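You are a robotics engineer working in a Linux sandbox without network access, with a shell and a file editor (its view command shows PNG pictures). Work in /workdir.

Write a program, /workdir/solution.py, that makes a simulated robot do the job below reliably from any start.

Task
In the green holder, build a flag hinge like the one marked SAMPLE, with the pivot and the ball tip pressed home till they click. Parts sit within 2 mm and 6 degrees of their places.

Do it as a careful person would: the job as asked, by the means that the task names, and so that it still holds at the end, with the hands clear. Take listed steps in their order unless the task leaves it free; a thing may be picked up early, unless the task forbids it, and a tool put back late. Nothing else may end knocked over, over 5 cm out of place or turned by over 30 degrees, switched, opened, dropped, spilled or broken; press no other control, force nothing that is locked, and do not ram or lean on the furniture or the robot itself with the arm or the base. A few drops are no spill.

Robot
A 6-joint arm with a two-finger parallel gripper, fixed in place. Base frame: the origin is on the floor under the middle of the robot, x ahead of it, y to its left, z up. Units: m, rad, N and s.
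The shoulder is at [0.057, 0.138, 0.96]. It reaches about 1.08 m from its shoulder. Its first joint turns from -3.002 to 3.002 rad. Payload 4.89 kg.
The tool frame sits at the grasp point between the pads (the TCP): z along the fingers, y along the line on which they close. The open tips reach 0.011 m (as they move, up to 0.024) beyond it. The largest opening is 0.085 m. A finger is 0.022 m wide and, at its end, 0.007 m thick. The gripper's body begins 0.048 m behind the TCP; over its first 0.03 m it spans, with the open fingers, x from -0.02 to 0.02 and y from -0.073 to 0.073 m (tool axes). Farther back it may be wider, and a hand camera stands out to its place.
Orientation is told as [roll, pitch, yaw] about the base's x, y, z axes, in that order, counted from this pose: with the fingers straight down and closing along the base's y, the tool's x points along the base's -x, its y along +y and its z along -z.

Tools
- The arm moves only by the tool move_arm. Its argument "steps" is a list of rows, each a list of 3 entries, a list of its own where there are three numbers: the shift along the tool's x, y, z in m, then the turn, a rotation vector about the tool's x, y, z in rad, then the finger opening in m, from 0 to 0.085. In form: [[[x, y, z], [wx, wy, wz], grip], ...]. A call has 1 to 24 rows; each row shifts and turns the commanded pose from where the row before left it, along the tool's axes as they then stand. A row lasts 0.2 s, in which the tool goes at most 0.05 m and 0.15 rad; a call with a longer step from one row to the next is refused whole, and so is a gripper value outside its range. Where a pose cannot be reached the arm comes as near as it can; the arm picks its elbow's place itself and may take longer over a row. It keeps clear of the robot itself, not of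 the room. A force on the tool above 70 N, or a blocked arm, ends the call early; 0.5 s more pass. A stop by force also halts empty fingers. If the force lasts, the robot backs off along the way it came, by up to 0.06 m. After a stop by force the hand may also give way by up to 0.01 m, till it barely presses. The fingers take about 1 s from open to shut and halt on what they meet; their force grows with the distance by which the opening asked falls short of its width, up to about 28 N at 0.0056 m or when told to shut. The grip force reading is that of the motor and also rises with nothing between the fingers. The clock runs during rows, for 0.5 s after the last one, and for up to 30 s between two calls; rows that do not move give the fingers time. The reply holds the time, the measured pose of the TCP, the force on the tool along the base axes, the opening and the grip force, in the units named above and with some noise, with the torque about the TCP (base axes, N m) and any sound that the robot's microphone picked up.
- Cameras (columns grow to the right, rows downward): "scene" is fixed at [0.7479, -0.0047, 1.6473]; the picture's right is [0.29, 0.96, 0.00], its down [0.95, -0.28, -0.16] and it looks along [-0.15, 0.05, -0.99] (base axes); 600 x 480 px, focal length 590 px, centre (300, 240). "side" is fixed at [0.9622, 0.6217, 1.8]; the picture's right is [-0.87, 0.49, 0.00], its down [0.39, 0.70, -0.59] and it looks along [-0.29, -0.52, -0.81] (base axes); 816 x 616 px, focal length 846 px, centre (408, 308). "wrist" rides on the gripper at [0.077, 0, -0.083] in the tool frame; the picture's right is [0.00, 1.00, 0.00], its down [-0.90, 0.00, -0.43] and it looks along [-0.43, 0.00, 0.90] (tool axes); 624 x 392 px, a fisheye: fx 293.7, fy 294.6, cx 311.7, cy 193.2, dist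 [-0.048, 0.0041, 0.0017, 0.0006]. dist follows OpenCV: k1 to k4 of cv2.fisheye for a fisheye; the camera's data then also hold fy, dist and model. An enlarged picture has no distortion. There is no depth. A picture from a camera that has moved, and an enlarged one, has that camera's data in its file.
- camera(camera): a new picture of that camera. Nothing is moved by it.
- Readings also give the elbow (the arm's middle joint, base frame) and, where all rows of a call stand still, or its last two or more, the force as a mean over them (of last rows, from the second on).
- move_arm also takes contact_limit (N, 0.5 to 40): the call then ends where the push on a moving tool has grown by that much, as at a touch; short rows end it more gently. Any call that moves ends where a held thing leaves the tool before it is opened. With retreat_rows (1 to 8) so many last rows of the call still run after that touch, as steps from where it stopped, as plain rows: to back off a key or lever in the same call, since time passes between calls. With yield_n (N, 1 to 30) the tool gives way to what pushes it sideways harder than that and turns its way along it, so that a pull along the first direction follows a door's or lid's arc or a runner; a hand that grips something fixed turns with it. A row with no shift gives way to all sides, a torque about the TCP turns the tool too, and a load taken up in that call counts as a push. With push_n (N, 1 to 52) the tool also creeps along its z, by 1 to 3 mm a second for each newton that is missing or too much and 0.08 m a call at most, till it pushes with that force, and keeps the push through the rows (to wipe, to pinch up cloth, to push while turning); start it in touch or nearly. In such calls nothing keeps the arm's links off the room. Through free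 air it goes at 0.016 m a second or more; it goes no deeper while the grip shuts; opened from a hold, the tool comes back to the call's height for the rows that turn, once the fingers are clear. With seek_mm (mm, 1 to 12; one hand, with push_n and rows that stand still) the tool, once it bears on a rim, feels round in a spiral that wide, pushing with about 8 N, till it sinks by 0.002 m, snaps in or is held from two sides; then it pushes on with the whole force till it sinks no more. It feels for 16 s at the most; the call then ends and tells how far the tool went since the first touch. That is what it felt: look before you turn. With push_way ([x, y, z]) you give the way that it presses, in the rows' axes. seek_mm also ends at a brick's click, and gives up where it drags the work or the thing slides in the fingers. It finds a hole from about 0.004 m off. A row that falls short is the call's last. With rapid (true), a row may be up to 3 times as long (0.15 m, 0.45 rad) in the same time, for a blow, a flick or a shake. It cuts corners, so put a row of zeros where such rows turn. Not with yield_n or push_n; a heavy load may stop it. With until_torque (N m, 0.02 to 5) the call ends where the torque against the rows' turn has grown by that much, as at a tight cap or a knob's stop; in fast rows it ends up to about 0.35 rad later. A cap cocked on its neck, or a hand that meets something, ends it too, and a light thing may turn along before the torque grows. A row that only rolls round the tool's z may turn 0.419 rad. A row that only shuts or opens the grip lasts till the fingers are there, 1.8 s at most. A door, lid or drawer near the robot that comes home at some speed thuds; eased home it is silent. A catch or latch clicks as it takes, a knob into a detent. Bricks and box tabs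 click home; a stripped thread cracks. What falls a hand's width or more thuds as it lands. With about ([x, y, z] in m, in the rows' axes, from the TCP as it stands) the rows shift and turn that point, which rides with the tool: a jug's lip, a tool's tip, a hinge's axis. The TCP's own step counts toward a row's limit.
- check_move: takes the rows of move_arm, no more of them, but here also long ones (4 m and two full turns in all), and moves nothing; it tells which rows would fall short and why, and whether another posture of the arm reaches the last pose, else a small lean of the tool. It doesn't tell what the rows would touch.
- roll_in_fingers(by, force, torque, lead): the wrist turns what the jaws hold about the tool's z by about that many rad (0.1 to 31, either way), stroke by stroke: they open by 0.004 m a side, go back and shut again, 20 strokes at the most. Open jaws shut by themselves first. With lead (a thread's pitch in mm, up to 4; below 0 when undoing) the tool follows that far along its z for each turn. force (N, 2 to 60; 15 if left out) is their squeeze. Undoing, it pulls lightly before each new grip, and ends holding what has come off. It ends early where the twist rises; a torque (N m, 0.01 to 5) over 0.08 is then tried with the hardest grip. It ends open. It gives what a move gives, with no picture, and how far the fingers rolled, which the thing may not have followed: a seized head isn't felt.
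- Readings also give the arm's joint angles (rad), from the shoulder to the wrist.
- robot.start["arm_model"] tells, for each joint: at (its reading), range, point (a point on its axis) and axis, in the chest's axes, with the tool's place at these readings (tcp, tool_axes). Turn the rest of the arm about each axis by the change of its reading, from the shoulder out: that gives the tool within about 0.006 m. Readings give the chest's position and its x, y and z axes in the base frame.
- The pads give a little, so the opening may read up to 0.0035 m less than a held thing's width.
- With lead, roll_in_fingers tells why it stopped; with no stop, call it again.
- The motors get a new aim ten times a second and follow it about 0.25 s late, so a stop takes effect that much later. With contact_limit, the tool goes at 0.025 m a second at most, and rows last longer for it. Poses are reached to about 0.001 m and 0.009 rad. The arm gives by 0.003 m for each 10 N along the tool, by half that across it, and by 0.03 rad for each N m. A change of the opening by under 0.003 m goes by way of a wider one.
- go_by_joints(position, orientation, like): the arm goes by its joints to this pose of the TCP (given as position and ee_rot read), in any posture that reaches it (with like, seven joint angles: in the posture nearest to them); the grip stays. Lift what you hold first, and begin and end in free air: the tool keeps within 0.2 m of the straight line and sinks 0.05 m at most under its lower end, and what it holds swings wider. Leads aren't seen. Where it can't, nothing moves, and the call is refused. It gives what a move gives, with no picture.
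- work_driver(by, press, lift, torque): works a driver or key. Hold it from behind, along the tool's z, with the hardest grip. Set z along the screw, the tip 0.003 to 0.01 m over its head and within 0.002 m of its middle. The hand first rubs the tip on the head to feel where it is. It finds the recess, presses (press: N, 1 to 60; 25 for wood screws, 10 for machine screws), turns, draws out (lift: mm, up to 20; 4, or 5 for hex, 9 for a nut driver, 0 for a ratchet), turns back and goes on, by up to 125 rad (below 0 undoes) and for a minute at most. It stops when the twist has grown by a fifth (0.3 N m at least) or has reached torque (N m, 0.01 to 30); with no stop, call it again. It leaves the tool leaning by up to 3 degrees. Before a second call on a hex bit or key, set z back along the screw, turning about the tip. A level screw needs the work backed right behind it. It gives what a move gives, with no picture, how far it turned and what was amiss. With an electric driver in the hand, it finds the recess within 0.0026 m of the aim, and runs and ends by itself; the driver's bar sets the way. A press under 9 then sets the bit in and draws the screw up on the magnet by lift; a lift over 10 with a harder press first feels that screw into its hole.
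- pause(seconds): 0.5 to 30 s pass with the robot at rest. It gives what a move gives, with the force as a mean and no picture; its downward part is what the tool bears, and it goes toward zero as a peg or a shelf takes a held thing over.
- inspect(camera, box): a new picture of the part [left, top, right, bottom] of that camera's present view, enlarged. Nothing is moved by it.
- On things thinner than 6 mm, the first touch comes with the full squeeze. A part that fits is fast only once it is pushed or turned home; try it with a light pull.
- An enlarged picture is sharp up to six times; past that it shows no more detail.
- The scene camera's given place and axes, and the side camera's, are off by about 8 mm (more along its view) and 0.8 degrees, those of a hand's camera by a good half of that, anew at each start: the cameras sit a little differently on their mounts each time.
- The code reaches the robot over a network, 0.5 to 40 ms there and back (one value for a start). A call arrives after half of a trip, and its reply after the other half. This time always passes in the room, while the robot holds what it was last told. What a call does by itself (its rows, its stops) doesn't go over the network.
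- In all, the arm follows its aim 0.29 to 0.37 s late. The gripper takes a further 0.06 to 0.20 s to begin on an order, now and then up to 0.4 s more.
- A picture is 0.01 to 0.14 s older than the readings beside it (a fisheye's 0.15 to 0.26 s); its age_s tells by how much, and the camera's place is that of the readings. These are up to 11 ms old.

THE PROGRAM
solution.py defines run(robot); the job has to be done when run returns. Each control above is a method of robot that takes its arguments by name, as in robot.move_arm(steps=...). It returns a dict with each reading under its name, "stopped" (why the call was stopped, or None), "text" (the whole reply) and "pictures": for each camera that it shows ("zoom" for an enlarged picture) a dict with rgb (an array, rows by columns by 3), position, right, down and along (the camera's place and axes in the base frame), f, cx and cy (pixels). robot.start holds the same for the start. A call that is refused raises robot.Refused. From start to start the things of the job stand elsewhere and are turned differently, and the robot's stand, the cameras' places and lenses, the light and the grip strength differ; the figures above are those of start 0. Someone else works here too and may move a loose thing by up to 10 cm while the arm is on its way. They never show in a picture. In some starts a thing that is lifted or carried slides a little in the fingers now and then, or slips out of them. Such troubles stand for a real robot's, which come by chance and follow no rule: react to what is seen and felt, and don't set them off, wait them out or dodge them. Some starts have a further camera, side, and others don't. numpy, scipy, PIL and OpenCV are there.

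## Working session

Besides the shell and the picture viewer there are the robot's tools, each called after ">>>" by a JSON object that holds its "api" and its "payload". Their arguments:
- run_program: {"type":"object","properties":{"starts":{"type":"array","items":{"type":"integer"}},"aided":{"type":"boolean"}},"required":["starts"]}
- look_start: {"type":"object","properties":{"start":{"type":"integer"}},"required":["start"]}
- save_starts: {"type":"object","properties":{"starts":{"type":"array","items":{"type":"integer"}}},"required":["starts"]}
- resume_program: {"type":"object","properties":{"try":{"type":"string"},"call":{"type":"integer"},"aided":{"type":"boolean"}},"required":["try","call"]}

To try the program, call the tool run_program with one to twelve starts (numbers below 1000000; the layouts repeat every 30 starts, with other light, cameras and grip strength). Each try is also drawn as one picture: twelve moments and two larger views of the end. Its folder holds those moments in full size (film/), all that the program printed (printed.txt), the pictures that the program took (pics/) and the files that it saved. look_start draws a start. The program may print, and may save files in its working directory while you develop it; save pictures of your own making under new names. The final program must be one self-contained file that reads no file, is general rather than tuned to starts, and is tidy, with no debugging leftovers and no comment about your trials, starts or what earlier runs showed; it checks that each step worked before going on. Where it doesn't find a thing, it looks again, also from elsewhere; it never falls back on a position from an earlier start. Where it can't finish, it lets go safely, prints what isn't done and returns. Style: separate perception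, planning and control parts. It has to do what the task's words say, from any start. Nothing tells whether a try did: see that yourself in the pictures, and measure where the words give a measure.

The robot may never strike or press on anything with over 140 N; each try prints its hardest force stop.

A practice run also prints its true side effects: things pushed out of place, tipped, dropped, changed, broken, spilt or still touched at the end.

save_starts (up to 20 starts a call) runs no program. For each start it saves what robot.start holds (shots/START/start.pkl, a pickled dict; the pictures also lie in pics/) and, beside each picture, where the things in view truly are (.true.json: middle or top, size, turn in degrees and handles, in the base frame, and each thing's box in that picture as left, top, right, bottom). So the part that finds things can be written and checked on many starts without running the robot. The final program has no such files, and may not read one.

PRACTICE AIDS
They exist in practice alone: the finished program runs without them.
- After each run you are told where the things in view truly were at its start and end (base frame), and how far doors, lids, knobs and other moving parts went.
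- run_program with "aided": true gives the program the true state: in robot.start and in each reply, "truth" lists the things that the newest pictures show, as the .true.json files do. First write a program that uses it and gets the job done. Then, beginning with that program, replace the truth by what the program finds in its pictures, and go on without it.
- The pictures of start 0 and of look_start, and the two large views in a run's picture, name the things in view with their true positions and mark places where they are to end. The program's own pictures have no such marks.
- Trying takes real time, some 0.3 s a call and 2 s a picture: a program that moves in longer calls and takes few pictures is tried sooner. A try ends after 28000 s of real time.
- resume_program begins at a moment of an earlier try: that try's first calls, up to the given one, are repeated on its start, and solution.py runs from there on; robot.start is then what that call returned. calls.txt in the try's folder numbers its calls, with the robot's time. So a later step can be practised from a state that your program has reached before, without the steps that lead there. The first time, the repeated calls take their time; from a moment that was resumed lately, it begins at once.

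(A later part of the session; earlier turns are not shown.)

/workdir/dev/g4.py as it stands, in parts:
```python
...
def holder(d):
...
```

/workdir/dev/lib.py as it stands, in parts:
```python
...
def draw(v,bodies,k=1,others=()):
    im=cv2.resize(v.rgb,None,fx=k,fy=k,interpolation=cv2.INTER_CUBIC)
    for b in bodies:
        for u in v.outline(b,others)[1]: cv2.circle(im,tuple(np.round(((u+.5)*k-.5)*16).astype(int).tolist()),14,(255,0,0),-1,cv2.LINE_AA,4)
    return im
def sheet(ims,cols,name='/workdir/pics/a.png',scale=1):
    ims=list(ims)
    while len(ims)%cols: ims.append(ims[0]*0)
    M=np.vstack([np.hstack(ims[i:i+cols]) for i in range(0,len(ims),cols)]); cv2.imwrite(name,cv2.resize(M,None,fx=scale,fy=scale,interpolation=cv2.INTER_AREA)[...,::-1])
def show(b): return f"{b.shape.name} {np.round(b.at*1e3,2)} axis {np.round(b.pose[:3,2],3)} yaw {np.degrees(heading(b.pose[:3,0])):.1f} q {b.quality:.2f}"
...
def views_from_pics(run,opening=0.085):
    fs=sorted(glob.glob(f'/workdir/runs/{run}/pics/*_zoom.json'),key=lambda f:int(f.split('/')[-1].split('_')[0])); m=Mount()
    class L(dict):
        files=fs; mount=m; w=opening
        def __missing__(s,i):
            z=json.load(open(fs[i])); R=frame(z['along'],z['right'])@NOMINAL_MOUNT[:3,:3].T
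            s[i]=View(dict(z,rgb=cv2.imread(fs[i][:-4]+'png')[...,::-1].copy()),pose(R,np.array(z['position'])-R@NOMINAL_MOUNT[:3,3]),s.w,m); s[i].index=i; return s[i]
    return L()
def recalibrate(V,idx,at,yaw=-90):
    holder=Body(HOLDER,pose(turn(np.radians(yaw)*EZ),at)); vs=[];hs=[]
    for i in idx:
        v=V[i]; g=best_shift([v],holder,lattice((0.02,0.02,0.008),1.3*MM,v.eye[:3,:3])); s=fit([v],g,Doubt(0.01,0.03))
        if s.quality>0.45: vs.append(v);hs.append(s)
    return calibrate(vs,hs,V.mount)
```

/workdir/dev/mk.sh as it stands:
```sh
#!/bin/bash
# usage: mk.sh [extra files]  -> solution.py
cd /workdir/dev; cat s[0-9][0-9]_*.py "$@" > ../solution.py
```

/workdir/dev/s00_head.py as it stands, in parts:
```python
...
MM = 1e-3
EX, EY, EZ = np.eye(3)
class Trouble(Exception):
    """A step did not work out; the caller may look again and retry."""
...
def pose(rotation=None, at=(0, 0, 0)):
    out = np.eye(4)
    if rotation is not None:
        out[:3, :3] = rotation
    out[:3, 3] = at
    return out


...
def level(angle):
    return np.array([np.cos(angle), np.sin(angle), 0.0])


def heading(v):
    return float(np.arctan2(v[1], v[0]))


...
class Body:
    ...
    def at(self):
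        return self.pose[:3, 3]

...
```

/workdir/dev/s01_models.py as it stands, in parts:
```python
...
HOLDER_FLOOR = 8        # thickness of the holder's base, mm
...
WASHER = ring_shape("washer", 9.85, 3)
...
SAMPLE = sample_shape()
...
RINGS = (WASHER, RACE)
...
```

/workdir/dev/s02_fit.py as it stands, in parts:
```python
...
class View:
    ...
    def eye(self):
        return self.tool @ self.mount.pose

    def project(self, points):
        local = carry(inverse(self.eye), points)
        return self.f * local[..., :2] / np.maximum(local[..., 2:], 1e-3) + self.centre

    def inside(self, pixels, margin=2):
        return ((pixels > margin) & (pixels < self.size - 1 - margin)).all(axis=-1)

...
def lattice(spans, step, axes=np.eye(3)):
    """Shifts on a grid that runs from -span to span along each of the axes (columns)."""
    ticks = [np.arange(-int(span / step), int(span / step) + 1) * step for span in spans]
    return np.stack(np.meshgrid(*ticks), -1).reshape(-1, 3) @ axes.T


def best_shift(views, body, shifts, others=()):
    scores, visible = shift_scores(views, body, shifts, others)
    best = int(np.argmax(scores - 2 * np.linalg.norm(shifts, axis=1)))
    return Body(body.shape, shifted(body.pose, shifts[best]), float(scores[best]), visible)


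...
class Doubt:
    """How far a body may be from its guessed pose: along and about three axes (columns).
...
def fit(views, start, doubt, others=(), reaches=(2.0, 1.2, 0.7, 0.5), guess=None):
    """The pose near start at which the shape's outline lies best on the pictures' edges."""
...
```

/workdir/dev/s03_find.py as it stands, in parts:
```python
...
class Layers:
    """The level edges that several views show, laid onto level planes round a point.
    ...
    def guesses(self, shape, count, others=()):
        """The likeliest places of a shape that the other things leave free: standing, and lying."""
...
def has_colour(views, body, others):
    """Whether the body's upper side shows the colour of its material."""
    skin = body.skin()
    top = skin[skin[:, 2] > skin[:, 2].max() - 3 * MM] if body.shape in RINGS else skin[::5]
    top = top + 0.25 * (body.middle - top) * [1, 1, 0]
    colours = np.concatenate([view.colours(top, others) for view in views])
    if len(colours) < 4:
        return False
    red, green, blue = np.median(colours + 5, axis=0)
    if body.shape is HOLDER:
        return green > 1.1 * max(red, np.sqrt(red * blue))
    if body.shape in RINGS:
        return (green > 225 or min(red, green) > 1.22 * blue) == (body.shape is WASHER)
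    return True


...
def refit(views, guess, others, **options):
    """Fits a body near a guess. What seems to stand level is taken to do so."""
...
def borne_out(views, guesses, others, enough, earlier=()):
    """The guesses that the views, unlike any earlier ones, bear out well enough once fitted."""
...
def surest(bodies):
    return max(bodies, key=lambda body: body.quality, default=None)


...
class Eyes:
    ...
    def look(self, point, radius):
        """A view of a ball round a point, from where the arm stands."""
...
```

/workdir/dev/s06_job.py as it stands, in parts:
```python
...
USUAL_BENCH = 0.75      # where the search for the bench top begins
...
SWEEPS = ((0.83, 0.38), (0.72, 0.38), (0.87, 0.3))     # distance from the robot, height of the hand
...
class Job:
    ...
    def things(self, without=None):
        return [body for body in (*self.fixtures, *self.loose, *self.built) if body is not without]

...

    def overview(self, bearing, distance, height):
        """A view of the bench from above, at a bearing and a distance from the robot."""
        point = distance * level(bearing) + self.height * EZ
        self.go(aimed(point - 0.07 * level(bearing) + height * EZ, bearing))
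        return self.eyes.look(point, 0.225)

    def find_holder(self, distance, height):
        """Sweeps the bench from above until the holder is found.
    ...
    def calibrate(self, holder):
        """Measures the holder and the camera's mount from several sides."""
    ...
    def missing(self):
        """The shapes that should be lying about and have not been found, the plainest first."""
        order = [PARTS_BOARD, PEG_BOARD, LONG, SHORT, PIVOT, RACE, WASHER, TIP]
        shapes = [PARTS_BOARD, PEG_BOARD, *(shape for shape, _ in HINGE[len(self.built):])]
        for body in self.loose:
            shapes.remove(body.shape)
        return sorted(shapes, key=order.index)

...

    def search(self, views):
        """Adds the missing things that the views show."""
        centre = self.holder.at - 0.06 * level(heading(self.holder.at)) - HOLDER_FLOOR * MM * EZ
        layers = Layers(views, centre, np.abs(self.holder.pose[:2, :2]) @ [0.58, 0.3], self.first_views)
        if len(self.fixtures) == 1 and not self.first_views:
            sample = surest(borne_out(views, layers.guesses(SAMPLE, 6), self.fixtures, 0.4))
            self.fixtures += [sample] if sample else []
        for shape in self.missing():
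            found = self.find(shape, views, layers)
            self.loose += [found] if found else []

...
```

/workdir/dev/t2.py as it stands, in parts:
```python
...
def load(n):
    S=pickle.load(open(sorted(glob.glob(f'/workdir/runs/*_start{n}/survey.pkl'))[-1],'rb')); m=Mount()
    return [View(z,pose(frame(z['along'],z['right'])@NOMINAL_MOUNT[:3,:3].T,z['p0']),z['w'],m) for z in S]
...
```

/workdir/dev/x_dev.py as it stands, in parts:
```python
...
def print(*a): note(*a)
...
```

View /workdir/pics/a.png

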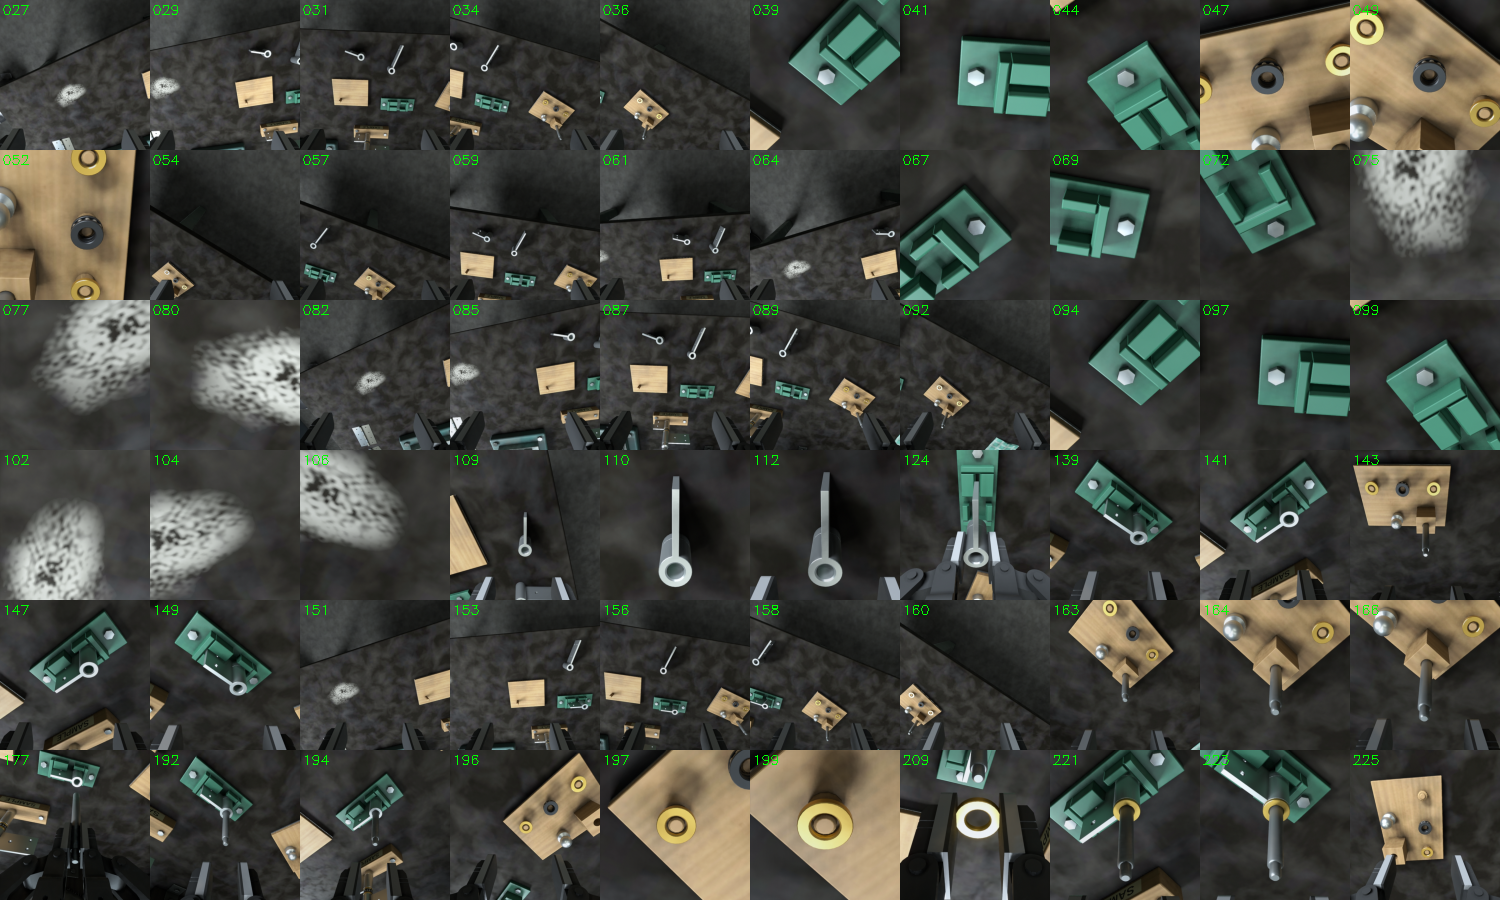

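```bash
cd /workdir/dev; python - <<'E'
p=open('s03_find.py').read()
a="""    if body.shape in RINGS:
        return (green > 225 or min(red, green) > 1.22 * blue) == (body.shape is WASHER)
"""
assert a in p
p=p.replace(a,"""    if body.shape in RINGS:     # brass is yellow, but the paler the more it shines
        return (min(red, green) / blue > min(1.22, 210 / green)) == (body.shape is WASHER)
""")
open('s03_find.py','w').write(p)
E
cat > /tmp/sv.py <<'E'
exec(open('/workdir/dev/lib.py').read())
import os
runs=[os.path.basename(d) for d in sorted(glob.glob('/workdir/runs/'+sys.argv[2]+'_start*')) if len(glob.glob(d+'/pics/*_zoom.png'))>12]
k=int(sys.argv[1]); out=[]
class J(Job):
    def __init__(s):
        s.height=USUAL_BENCH; s.holder=None; s.fixtures=[]; s.loose=[]; s.built=[]; s.first_views=[]; s.first_found=[]; s.searched=[]; s.close=[]
    def look_closer(s,h,e): s.close.append((h.shape.name,round(h.quality,2)))
    def look_over(s,h): s.close.append((h.shape.name,'over'))
    def overview(s,b,d,h):
        for i,f in enumerate(s.V.files[:12]):
            z=json.load(open(f))
            if z['position'][2]>1.15 and abs(heading(z['position'])-b)<0.02: s.used+=1; return s.V[i]
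        raise Trouble('no picture')
for run in runs[k::2]:
    j=J(); V=j.V=views_from_pics(run); j.used=0
    try: h=j.find_holder(0,0)
    except Trouble: print(run,'holder not found'); continue
    zs=[json.load(open(f))['position'][2] for f in V.files]
    c0=next(i for i,z in enumerate(zs) if z<1.15)
    cq=[fit([v],best_shift([v],h,lattice((0.02,0.02,0.008),1.3*MM,v.eye[:3,:3])),Doubt(0.01,0.03)) for v in (V[i] for i in range(c0,c0+6))]
    ok=[i for i in range(6) if cq[i].quality>0.45]
    j.holder=calibrate([V[c0+i] for i in ok],[cq[i] for i in ok],V.mount); j.height=j.holder.at[2]-HOLDER_FLOOR*MM; j.fixtures=[j.holder]
    j.search([V[i] for i in range(c0+6,c0+11)])
    out.append(dict(run=run,used=j.used,hq=h.quality,off=h.at-j.holder.at,cq=[b.quality for b in cq],found=[(b.shape.name,b.quality) for b in j.things()],close=j.close,missing=[s.name for s in j.missing()]))
pickle.dump(out,open(f'/tmp/sv{k}.pkl','wb'))
E
cat > /tmp/sv2.py <<'E'
import pickle,numpy as np,collections
D=pickle.load(open('/tmp/sv0.pkl','rb'))+pickle.load(open('/tmp/sv1.pkl','rb')); print(len(D),'views used',collections.Counter(d['used'] for d in D))
print('holder q',np.round(sorted(d['hq'] for d in D)[:5],2),'off',np.round(np.abs([d['off'] for d in D]).max(0)*1e3,1))
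print('calib',[(d['run'][9:],np.round(sorted(d['cq'])[:3],2).tolist()) for d in sorted(D,key=lambda d:min(d['cq']))[:5]])
Q=collections.defaultdict(list)
for d in D:
    for n,q in d['found']: Q[n].append((round(q,2),d['run'][9:]))
    if d['close'] or d['missing']: print(d['run'],d['close'],d['missing'])
for n,q in Q.items(): print(n,len(q),sorted(q)[:5])
E
export OMP_NUM_THREADS=1 OPENBLAS_NUM_THREADS=1; time (python /tmp/sv.py 0 '0[34]?' & python /tmp/sv.py 1 '0[34]?'; wait); python /tmp/sv2.py
```

```text
60 views used Counter({2: 58, 4: 2})
holder q [0.67 0.68 0.68 0.68 0.69] off [ 9.   7.9 13.8]
calib [('1392', [0.63, 0.69, 0.7]), ('3341', [0.64, 0.69, 0.69]), ('1764', [0.65, 0.67, 0.7]), ('3589', [0.66, 0.67, 0.69]), ('3093', [0.66, 0.66, 0.71])]
038_start1764 [('ball tip', 0.43), ('ball tip', np.float32(0.4)), ('ball tip', np.float32(0.33))] ['ball tip']
039_start1764 [('ball tip', 0.43), ('ball tip', np.float32(0.37)), ('ball tip', np.float32(0.35))] ['ball tip']
040_start1919 [('ball tip', 0.41), ('ball tip', np.float32(0.34)), ('ball tip', np.float32(0.34))] ['ball tip']
038_start1919 [('ball tip', 0.45), ('ball tip', np.float32(0.36)), ('ball tip', np.float32(0.35))] ['ball tip']
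039_start1919 [('ball tip', 0.44), ('ball tip', np.float32(0.37)), ('ball tip', np.float32(0.36))] ['ball tip']
040_start1764 [('ball tip', 0.42), ('ball tip', np.float32(0.35)), ('ball tip', np.float32(0.34))] ['ball tip']
041_start1919 [('ball tip', 0.47), ('ball tip', np.float32(0.36)), ('ball tip', np.float32(0.35))] ['ball tip']
043_start3341 [('ball tip', 0.51), ('ball tip', np.float32(0.39)), ('ball tip', np.float32(0.37))] ['ball tip']
holder 60 [(0.65, '3341'), (0.65, '3558'), (0.66, '3093'), (0.67, '3217'), (0.68, '1392')]
sample 54 [(0.54, '1609'), (0.59, '1857'), (0.59, '3496'), (0.6, '1175'), (0.6, '1764')]
parts board 60 [(0.77, '1919'), (0.77, '1919'), (0.78, '1764'), (0.78, '1919'), (0.78, '3093')]
peg board 60 [(0.81, '3279'), (0.82, '1671'), (0.82, '1919'), (0.82, '1919'), (0.82, '1919')]
long wing 60 [(0.7, '1919'), (0.7, '1919'), (0.7, '1919'), (0.7, '1919'), (0.71, '3279')]
short wing 60 [(0.53, '1919'), (0.61, '3589'), (0.63, '144'), (0.65, '3465'), (0.66, '1485')]
pivot 60 [(0.57, '1795'), (0.58, '1764'), (0.58, '1764'), (0.59, '1764'), (0.59, '3124')]
ball race 60 [(0.73, '3589'), (0.76, '3310'), (0.8, '1392'), (0.8, '1609'), (0.81, '3217')]
washer 120 [(0.64, '1764'), (0.64, '1764'), (0.64, '1764'), (0.74, '1392'), (0.74, '3589')]
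ball tip 52 [(0.59, '1392'), (0.61, '1795'), (0.63, '3093'), (0.66, '1888'), (0.66, '3000')]
real	4m58.598s
user	9m25.169s
sys	0m11.079s
```

```bash
cd /workdir; cat > /tmp/sa.py <<'E'
exec(open('/workdir/dev/lib.py').read())
D=pickle.load(open('/tmp/sv0.pkl','rb'))+pickle.load(open('/tmp/sv1.pkl','rb'))
H={r:row for n,r,row in pickle.load(open('/tmp/fh0.pkl','rb'))+pickle.load(open('/tmp/fh1.pkl','rb'))}
ims=[]
for d in D:
    if 'sample' in [n for n,q in d['found']] or d['run'] not in H: continue
    run=d['run']; row=H[run]; V=views_from_pics(run)
    zs=[json.load(open(f))['position'][2] for f in V.files]; c0=next(i for i,z in enumerate(zs) if z<1.15)
    holder=recalibrate(V,range(c0,c0+6),row[0][5][0],np.degrees(row[0][1])); views=[V[i] for i in range(c0+6,c0+11)]
    centre = holder.at - 0.06 * level(heading(holder.at)) - HOLDER_FLOOR * MM * EZ
    layers = Layers(views, centre, np.abs(holder.pose[:2, :2]) @ [0.58, 0.3]); gs=layers.guesses(SAMPLE,6)
    print(run,show(holder))
    for g in gs[:3]:
        seen=[v for v in views if v.inside(v.project(g.middle),-20)]
        print('   ',show(g),len(seen),'%.2f'%refit(views,g,[holder],reaches=(4,3,2,1.5)).quality)
    ims.append(draw(views[2],gs[:1]))
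sheet(ims,3,scale=0.7)
E
python /tmp/sa.py; grep -n -A22 "^def sample_\|^SAMPLE" dev/s01_models.py | head -60
```

```text
040_start144 holder [911.08 -14.14 759.29] axis [-0.001 -0.001  1.   ] yaw -89.9 q 0.69
    sample [ 647.59 -543.39  751.29] axis [0. 0. 1.] yaw -90.9 q 0.26 1 0.25
    sample [ 647.59 -531.39  751.29] axis [0. 0. 1.] yaw -90.9 q 0.24 1 0.25
    sample [ 833.59 -190.39  751.29] axis [0. 0. 1.] yaw 90.9 q 0.24 2 0.18
041_start2033 holder [911.   -64.71 758.49] axis [-0.001  0.001  1.   ] yaw -89.9 q 0.74
    sample [ 890.25 -258.33  750.49] axis [0. 0. 1.] yaw -90.9 q 0.24 2 0.18
    sample [ 884.43 -243.51  750.49] axis [0. 0. 1.] yaw 80.0 q 0.24 2 0.16
    sample [ 890.25 -268.33  750.49] axis [0. 0. 1.] yaw -90.9 q 0.23 2 0.19
037_start1423 holder [959.37  84.69 757.37] axis [-0.002 -0.001  1.   ] yaw -89.9 q 0.74
    sample [785.59 199.64 749.37] axis [0. 0. 1.] yaw -87.3 q 0.30 2 0.28
    sample [785.59 213.64 749.37] axis [0. 0. 1.] yaw -87.3 q 0.29 2 0.24
    sample [800.86 228.62 749.37] axis [0. 0. 1.] yaw 90.9 q 0.29 2 0.25
037_start1547 holder [909.17 -15.04 757.12] axis [0.001 0.001 1.   ] yaw -90.0 q 0.73
    sample [735.09 111.73 749.12] axis [0. 0. 1.] yaw 120.0 q 0.30 3 0.22
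    sample [731.73 124.08 749.12] axis [0. 0. 1.] yaw 116.4 q 0.30 3 0.23
    sample [721.73 140.08 749.12] axis [0. 0. 1.] yaw 116.4 q 0.28 2 0.25
041_start2023 holder [960.2   85.67 758.79] axis [-0.     0.001  1.   ] yaw -89.9 q 0.72
    sample [788.14 202.42 750.79] axis [0. 0. 1.] yaw -87.3 q 0.29 2 0.23
    sample [786.68 213.37 750.79] axis [0. 0. 1.] yaw 94.5 q 0.26 3 0.22
    sample [802.68 219.37 750.79] axis [0. 0. 1.] yaw 94.5 q 0.26 3 0.20
043_start3403 holder [959.71  84.08 758.93] axis [-0.002  0.001  1.   ] yaw -89.9 q 0.74
    sample [787.16 200.67 750.93] axis [0. 0. 1.] yaw -87.3 q 0.28 2 0.26
    sample [802.43 229.66 750.93] axis [0. 0. 1.] yaw 90.9 q 0.27 2 0.30
    sample [802.43 217.66 750.93] axis [0. 0. 1.] yaw 90.9 q 0.26 3 0.24
76:def sample_shape():
77-    """Origin on the bench under the hinge's axis, x along the short wing's leaf."""
78-    foot = 30
79-    shape = Shape("sample", 3.0).box((-80, 57), (-20, 20), (0, foot), without=["-z"])
80-    shape.turned([(10, foot), (10, foot + 116), (8, foot + 117.5)]).rod(10, foot, foot + 116)
81-    shape.box((10, 48), (-2, 2), (foot, foot + 46), without=["-x", "-z"])
82-    shape.box((-78, -10), (-2, 2), (foot + 64, foot + 102), without=["+x"])
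83-    return shape.ball(9, foot + 127.3)
84-
85-
86-SHORT = wing_shape("short wing", 48, (0, KNUCKLE), [(34.2, 12), (34.2, 34)], blind=True)
87-LONG = wing_shape("long wing", 78, (4, 42), [(30.2, 23), (64.4, 13), (64.4, 33)], blind=False)
88-WASHER = ring_shape("washer", 9.85, 3)
89-RACE = ring_shape("ball race", 10, 7.6)
90-PIVOT = pivot_shape()
91-TIP = tip_shape()
92-HOLDER = holder_shape()
93-PARTS_BOARD = parts_board_shape()
94-PEG_BOARD = peg_board_shape()
95:SAMPLE = sample_shape()
96-WINGS = (SHORT, LONG)
97-RINGS = (WASHER, RACE)
98-SMALL = (*RINGS, TIP)
99-ROUND = (*SMALL, PIVOT)
100-PRESSED = (PIVOT, TIP)
101-PARTS = (*WINGS, *ROUND)
102-
103-# The hinge from the bottom up: each part with the height of its lower end in the holder, mm.
104-HINGE = [(SHORT, 0), (PIVOT, BORE_FLOOR), (WASHER, 46), (RACE, 49), (WASHER, 57), (LONG, 60),
105-         (TIP, 107)]
106-
107-WIDEST = 0.085          # largest finger opening
108-PAD = 11                # half the width of a finger, mm
109-
110-
111-def finger_reach(opening):
112-    """How far the finger tips stand out beyond the TCP."""
113-    return np.sqrt(57.15 ** 2 - max(opening / MM / 2 - 6.2, 0) ** 2) * MM - 33.15 * MM
114-
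115-
116-@functools.lru_cache(maxsize=None)
117-def hand_shape(opening_mm):
```

View /workdir/pics/a.png

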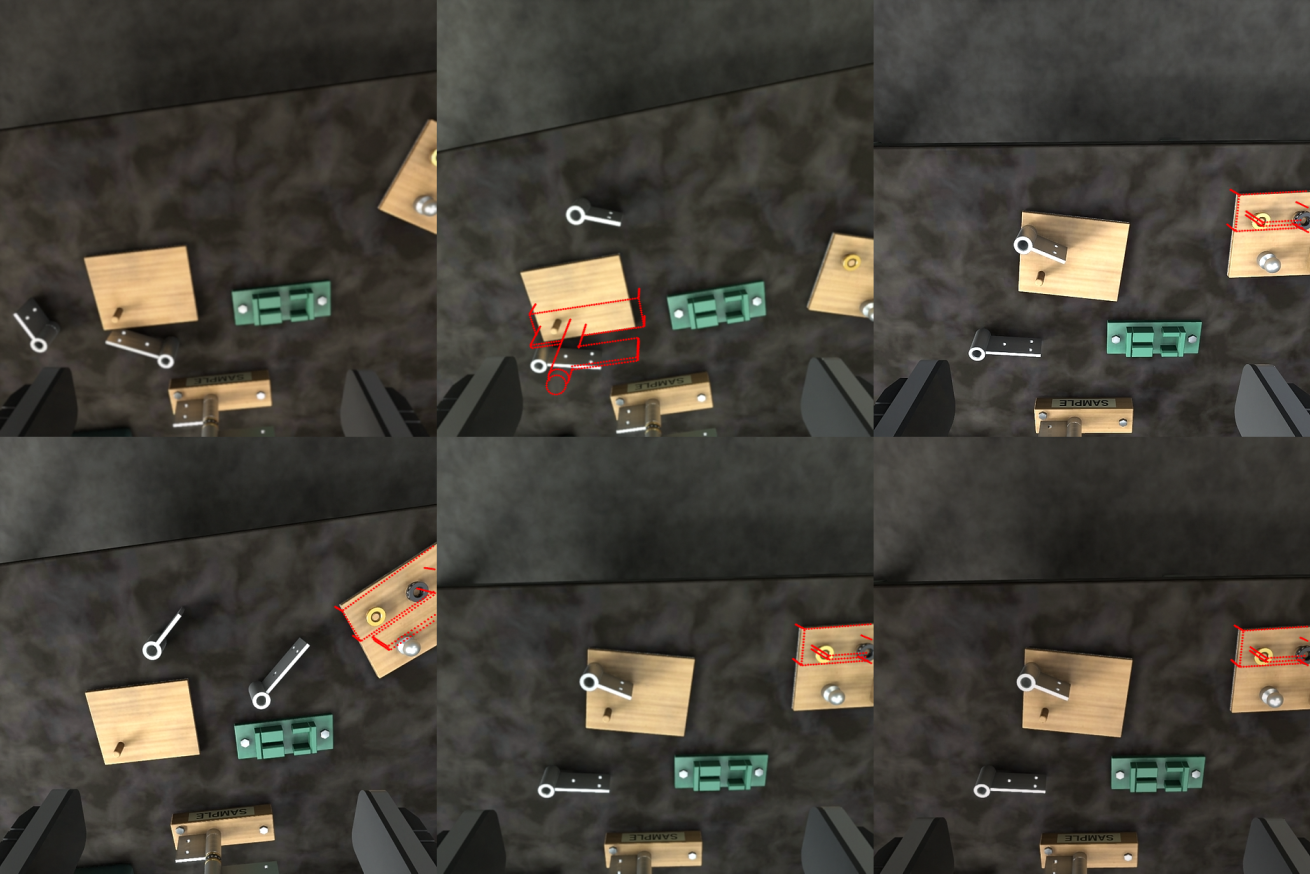

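```bash
cd /workdir/dev; python - <<'E'
j=open('s06_job.py').read()
def rep(a,b):
    global j
    assert j.count(a)==1,a
    j=j.replace(a,b)
rep('''    def overview(self, bearing, distance, height):
        """A view of the bench from above, at a bearing and a distance from the robot."""
''','''    def overview(self, bearing, distance, height, beyond=0.0):
        """A view of the bench from above, at a bearing and a distance from the robot, or beyond that."""
''')
rep("        return self.eyes.look(point, 0.225)\n","        return self.eyes.look(point + beyond * level(bearing), 0.225)\n")
rep('''    def search(self, views):
''','''    def find_sample(self, views, layers):
        """Adds the sample, which the hand has to keep clear of. It may stand beyond what the views show."""
        sample = surest(borne_out(views, layers.guesses(SAMPLE, 6), self.fixtures, 0.42))
        if sample is None:
            out = heading(self.holder.at)
            views = [self.overview(out + side, *SWEEPS[0], beyond=0.25) for side in (0.1, 0, -0.1)]
            layers = Layers(views, self.holder.at + 0.1 * level(out) - HOLDER_FLOOR * MM * EZ, 0.3)
            sample = surest(borne_out(views, layers.guesses(SAMPLE, 6), self.fixtures, 0.42))
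        self.fixtures += [sample] if sample else []

    def search(self, views):
''')
rep('''            sample = surest(borne_out(views, layers.guesses(SAMPLE, 6), self.fixtures, 0.4))
            self.fixtures += [sample] if sample else []
''','''            self.find_sample(views, layers)
''')
open('s06_job.py','w').write(j)
E
./mk.sh; python tidy.py; ./mk.sh x_dev.py
```

```text
lines 2241 long [] trailing []
unused []
attrs never read []
suspicious ['print(f"Mishap: {trouble}.")', 'print(f"The hand could not be drawn back: {trouble}.")', 'print("The hinge is built.")', 'print(f"Not done: fitting the {\', \'.join(left)}." if left else "Not done: truing up the long wing.")']
```

>>> {"api": "run_program", "payload": {"starts": [3434,3496,3310,3403,2033,144,1547]}}

```text
start 3434: the program ran to its end; ended at 470 s after 255 calls; force stops 0; side effects: none; picture: runs/044_start3434/film.png
truly, at the start (base frame, m): short hinge wing middle [0.856, -0.356, 0.779], turned 44.0 degrees; brass washer middle [0.862, 0.129, 0.771], turned -100.0 degrees; black ball race middle [0.854, 0.084, 0.774], turned -100.0 degrees; brass washer middle [0.846, 0.039, 0.771], turned -100.0 degrees; long hinge wing middle [0.81, -0.118, 0.772], turned -164.0 degrees; stepped pivot middle [0.909, 0.11, 0.812], turned -100.0 degrees; ball tip middle [0.897, 0.046, 0.775], turned -100.0 degrees
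truly, at the end (base frame, m): short hinge wing middle [0.91, -0.084, 0.781], turned -90.0 degrees; brass washer middle [0.91, -0.065, 0.816], turned -105.0 degrees; black ball race middle [0.91, -0.065, 0.811], turned -120.0 degrees; brass washer middle [0.91, -0.065, 0.805], turned -101.0 degrees; long hinge wing middle [0.91, -0.031, 0.84], turned 89.0 degrees; stepped pivot middle [0.91, -0.065, 0.823], turned -114.0 degrees; ball tip middle [0.91, -0.065, 0.88], turned -104.0 degrees; parts board middle [0.876, 0.08, 0.772], turned -100.0 degrees; parts board middle [0.878, -0.279, 0.768], turned -113.0 degrees; raking hook middle [1.29, 0.079, 0.937], turned -87.0 degrees
truly, parts that move: press ram slides from 0 (shut) to 86 (open) mm: -0 at the start, -0 to -0 on the way, -0 at the end; hinge's free leaf turns from 178 (shut) to 0 (open) degrees: -0 at the start, -0 to -0 on the way, -0 at the end
The hinge is built.

start 3496: the program ran to its end; ended at 403 s after 234 calls; force stops 0; side effects: none; picture: runs/044_start3496/film.png
truly, at the start (base frame, m): short hinge wing middle [0.772, -0.117, 0.773], turned -147.0 degrees; brass washer middle [0.869, 0.129, 0.771], turned -91.0 degrees; black ball race middle [0.868, 0.083, 0.774], turned -91.0 degrees; brass washer middle [0.868, 0.037, 0.771], turned -91.0 degrees; long hinge wing middle [0.887, -0.176, 0.776], turned -72.0 degrees; stepped pivot middle [0.918, 0.117, 0.812], turned -91.0 degrees; ball tip middle [0.903, 0.061, 0.775], turned -71.0 degrees; parts board middle [0.82, -0.255, 0.768], turned -90.0 degrees
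truly, at the end (base frame, m): short hinge wing middle [0.86, -0.084, 0.781], turned -90.0 degrees; brass washer middle [0.86, -0.065, 0.816], turned -107.0 degrees; black ball race middle [0.86, -0.065, 0.811], turned -110.0 degrees; brass washer middle [0.86, -0.065, 0.805], turned -93.0 degrees; long hinge wing middle [0.86, -0.031, 0.84], turned 90.0 degrees; stepped pivot middle [0.86, -0.065, 0.823], turned -102.0 degrees; ball tip middle [0.86, -0.065, 0.88], turned -88.0 degrees; parts board middle [0.89, 0.082, 0.772], turned -91.0 degrees; parts board middle [0.82, -0.255, 0.768], turned -90.0 degrees; raking hook middle [1.24, 0.079, 0.937], turned -87.0 degrees
The hinge is built.

start 3310: the program ran to its end; ended at 2026 s after 943 calls; force stops 0; side effects: none; picture: runs/044_start3310/film.png
truly, at the start (base frame, m): short hinge wing middle [0.734, -0.032, 0.773], turned -108.0 degrees; brass washer middle [0.875, 0.388, 0.771], turned -107.0 degrees; black ball race middle [0.862, 0.344, 0.774], turned -107.0 degrees; brass washer middle [0.848, 0.3, 0.771], turned -107.0 degrees; long hinge wing middle [0.746, 0.091, 0.772], turned 159.0 degrees; stepped pivot middle [0.919, 0.363, 0.812], turned -107.0 degrees; ball tip middle [0.909, 0.315, 0.775], turned -170.0 degrees; parts board middle [0.87, -0.055, 0.768], turned -90.0 degrees
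truly, at the end (base frame, m): short hinge wing middle [0.91, 0.116, 0.781], turned -90.0 degrees; brass washer middle [0.969, 0.172, 0.76], turned 9.0 degrees; black ball race middle [0.97, 0.162, 0.76], turned -176.0 degrees; brass washer middle [0.972, 0.131, 0.76], turned -171.0 degrees; long hinge wing middle [0.869, 0.245, 0.756], turned 164.0 degrees; stepped pivot middle [0.972, 0.135, 0.759], turned -175.0 degrees; ball tip middle [0.909, 0.316, 0.775], turned -169.0 degrees; parts board middle [0.883, 0.339, 0.772], turned -107.0 degrees; parts board middle [0.87, -0.055, 0.768], turned -90.0 degrees; raking hook middle [1.29, 0.279, 0.937], turned -87.0 degrees
truly, parts that move: press ram slides from 0 (shut) to 86 (open) mm: -0 at the start, -0 to -0 on the way, -0 at the end
Not done: fitting the long wing, ball tip.

start 3403: the program ran to its end; ended at 408 s after 229 calls; force stops 0; side effects: none; picture: runs/044_start3403/film.png
truly, at the start (base frame, m): short hinge wing middle [0.823, -0.071, 0.783], turned 66.0 degrees; brass washer middle [0.798, 0.265, 0.771], turned -88.0 degrees; black ball race middle [0.799, 0.219, 0.774], turned -88.0 degrees; brass washer middle [0.801, 0.173, 0.771], turned -88.0 degrees; long hinge wing middle [0.961, -0.125, 0.772], turned 84.0 degrees; stepped pivot middle [0.847, 0.256, 0.812], turned -88.0 degrees; ball tip middle [0.849, 0.191, 0.775], turned -88.0 degrees; parts board middle [0.821, 0.22, 0.772], turned -88.0 degrees
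truly, at the end (base frame, m): short hinge wing middle [0.96, 0.066, 0.781], turned -90.0 degrees; brass washer middle [0.96, 0.085, 0.816], turned -86.0 degrees; black ball race middle [0.96, 0.085, 0.811], turned -116.0 degrees; brass washer middle [0.96, 0.085, 0.805], turned -81.0 degrees; long hinge wing middle [0.96, 0.119, 0.84], turned 90.0 degrees; stepped pivot middle [0.96, 0.085, 0.823], turned -120.0 degrees; ball tip middle [0.96, 0.085, 0.88], turned -30.0 degrees; parts board middle [0.821, 0.22, 0.772], turned -88.0 degrees; parts board middle [0.848, -0.039, 0.768], turned -97.0 degrees; raking hook middle [1.34, 0.229, 0.937], turned -87.0 degrees
truly, parts that move: press ram slides from 0 (shut) to 86 (open) mm: -0 at the start, -0 to -0 on the way, -0 at the end; hinge's free leaf turns from 178 (shut) to 0 (open) degrees: -0 at the start, -0 to -0 on the way, -0 at the end
The hinge is built.

start 2033: the program ran to its end; ended at 403 s after 223 calls; force stops 0; side effects: none; picture: runs/044_start2033/film.png
truly, at the start (base frame, m): short hinge wing middle [0.764, -0.206, 0.773], turned 68.0 degrees; brass washer middle [0.903, 0.164, 0.771], turned -109.0 degrees; black ball race middle [0.889, 0.12, 0.774], turned -109.0 degrees; brass washer middle [0.874, 0.076, 0.771], turned -109.0 degrees; long hinge wing middle [0.943, -0.288, 0.772], turned 73.0 degrees; stepped pivot middle [0.946, 0.138, 0.812], turned -109.0 degrees; ball tip middle [0.943, 0.104, 0.775], turned 1.0 degrees
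truly, at the end (base frame, m): short hinge wing middle [0.91, -0.084, 0.781], turned -90.0 degrees; brass washer middle [0.91, -0.066, 0.816], turned -119.0 degrees; black ball race middle [0.91, -0.066, 0.811], turned -121.0 degrees; brass washer middle [0.91, -0.065, 0.805], turned -120.0 degrees; long hinge wing middle [0.91, -0.031, 0.84], turned 90.0 degrees; stepped pivot middle [0.91, -0.065, 0.823], turned -120.0 degrees; ball tip middle [0.91, -0.065, 0.88], turned -8.0 degrees; parts board middle [0.909, 0.113, 0.772], turned -109.0 degrees; parts board middle [0.87, -0.255, 0.768], turned -90.0 degrees; raking hook middle [1.29, 0.079, 0.937], turned -87.0 degrees
truly, parts that move: press ram slides from 0 (shut) to 86 (open) mm: -0 at the start, -0 to -0 on the way, -0 at the end; hinge's free leaf turns from 178 (shut) to 0 (open) degrees: -0 at the start, -0 to -0 on the way, -0 at the end
The hinge is built.

start 144: the program ran to its end; ended at 450 s after 249 calls; force stops 0; side effects: none; picture: runs/044_start144/film.png
truly, at the start (base frame, m): short hinge wing middle [0.895, -0.344, 0.773], turned -162.0 degrees; brass washer middle [0.796, 0.219, 0.771], turned -119.0 degrees; black ball race middle [0.774, 0.178, 0.774], turned -119.0 degrees; brass washer middle [0.751, 0.138, 0.771], turned -119.0 degrees; long hinge wing middle [0.941, -0.216, 0.772], turned -114.0 degrees; stepped pivot middle [0.833, 0.185, 0.812], turned -119.0 degrees; ball tip middle [0.802, 0.128, 0.775], turned -119.0 degrees; parts board middle [0.793, 0.168, 0.772], turned -119.0 degrees; parts board middle [0.87, -0.205, 0.768], turned -90.0 degrees
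truly, at the end (base frame, m): short hinge wing middle [0.91, -0.034, 0.781], turned -91.0 degrees; brass washer middle [0.91, -0.015, 0.805], turned -121.0 degrees; black ball race middle [0.91, -0.015, 0.811], turned -144.0 degrees; brass washer middle [0.91, -0.015, 0.816], turned -135.0 degrees; long hinge wing middle [0.909, 0.019, 0.84], turned 92.0 degrees; stepped pivot middle [0.91, -0.015, 0.823], turned -133.0 degrees; ball tip middle [0.91, -0.015, 0.88], turned -141.0 degrees; parts board middle [0.793, 0.168, 0.772], turned -119.0 degrees; parts board middle [0.87, -0.205, 0.768], turned -90.0 degrees; raking hook middle [1.29, 0.129, 0.937], turned -87.0 degrees
truly, parts that move: press ram slides from 0 (shut) to 86 (open) mm: -0 at the start, -0 to -0 on the way, -0 at the end; hinge's free leaf turns from 178 (shut) to 0 (open) degrees: -0 at the start, -0 to -0 on the way, -0 at the end; hinge's free leaf turns from 178 (shut) to 0 (open) degrees: -0 at the start, -0 to -0 on the way, -0 at the end; hinge's free leaf turns from 178 (shut) to 0 (open) degrees: -0 at the start, -0 to -0 on the way, -0 at the end
The hinge is built.

start 1547: the program ran to its end; ended at 410 s after 226 calls; force stops 0; side effects: none; picture: runs/044_start1547/film.png
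truly, at the start (base frame, m): short hinge wing middle [0.759, -0.157, 0.773], turned 133.0 degrees; brass washer middle [0.729, 0.152, 0.771], turned -63.0 degrees; black ball race middle [0.75, 0.111, 0.774], turned -63.0 degrees; brass washer middle [0.771, 0.07, 0.771], turned -63.0 degrees; long hinge wing middle [0.819, -0.038, 0.772], turned 134.0 degrees; stepped pivot middle [0.778, 0.164, 0.812], turned -63.0 degrees; ball tip middle [0.807, 0.106, 0.775], turned -63.0 degrees
truly, at the end (base frame, m): short hinge wing middle [0.91, -0.034, 0.781], turned -90.0 degrees; brass washer middle [0.91, -0.015, 0.816], turned -75.0 degrees; black ball race middle [0.91, -0.015, 0.811], turned -69.0 degrees; brass washer middle [0.91, -0.015, 0.805], turned -75.0 degrees; long hinge wing middle [0.91, 0.019, 0.84], turned 90.0 degrees; stepped pivot middle [0.91, -0.015, 0.823], turned -69.0 degrees; ball tip middle [0.91, -0.015, 0.88], turned -76.0 degrees; parts board middle [0.77, 0.121, 0.772], turned -63.0 degrees; parts board middle [0.87, -0.205, 0.768], turned -90.0 degrees; raking hook middle [1.29, 0.129, 0.937], turned -87.0 degrees
The hinge is built.
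```

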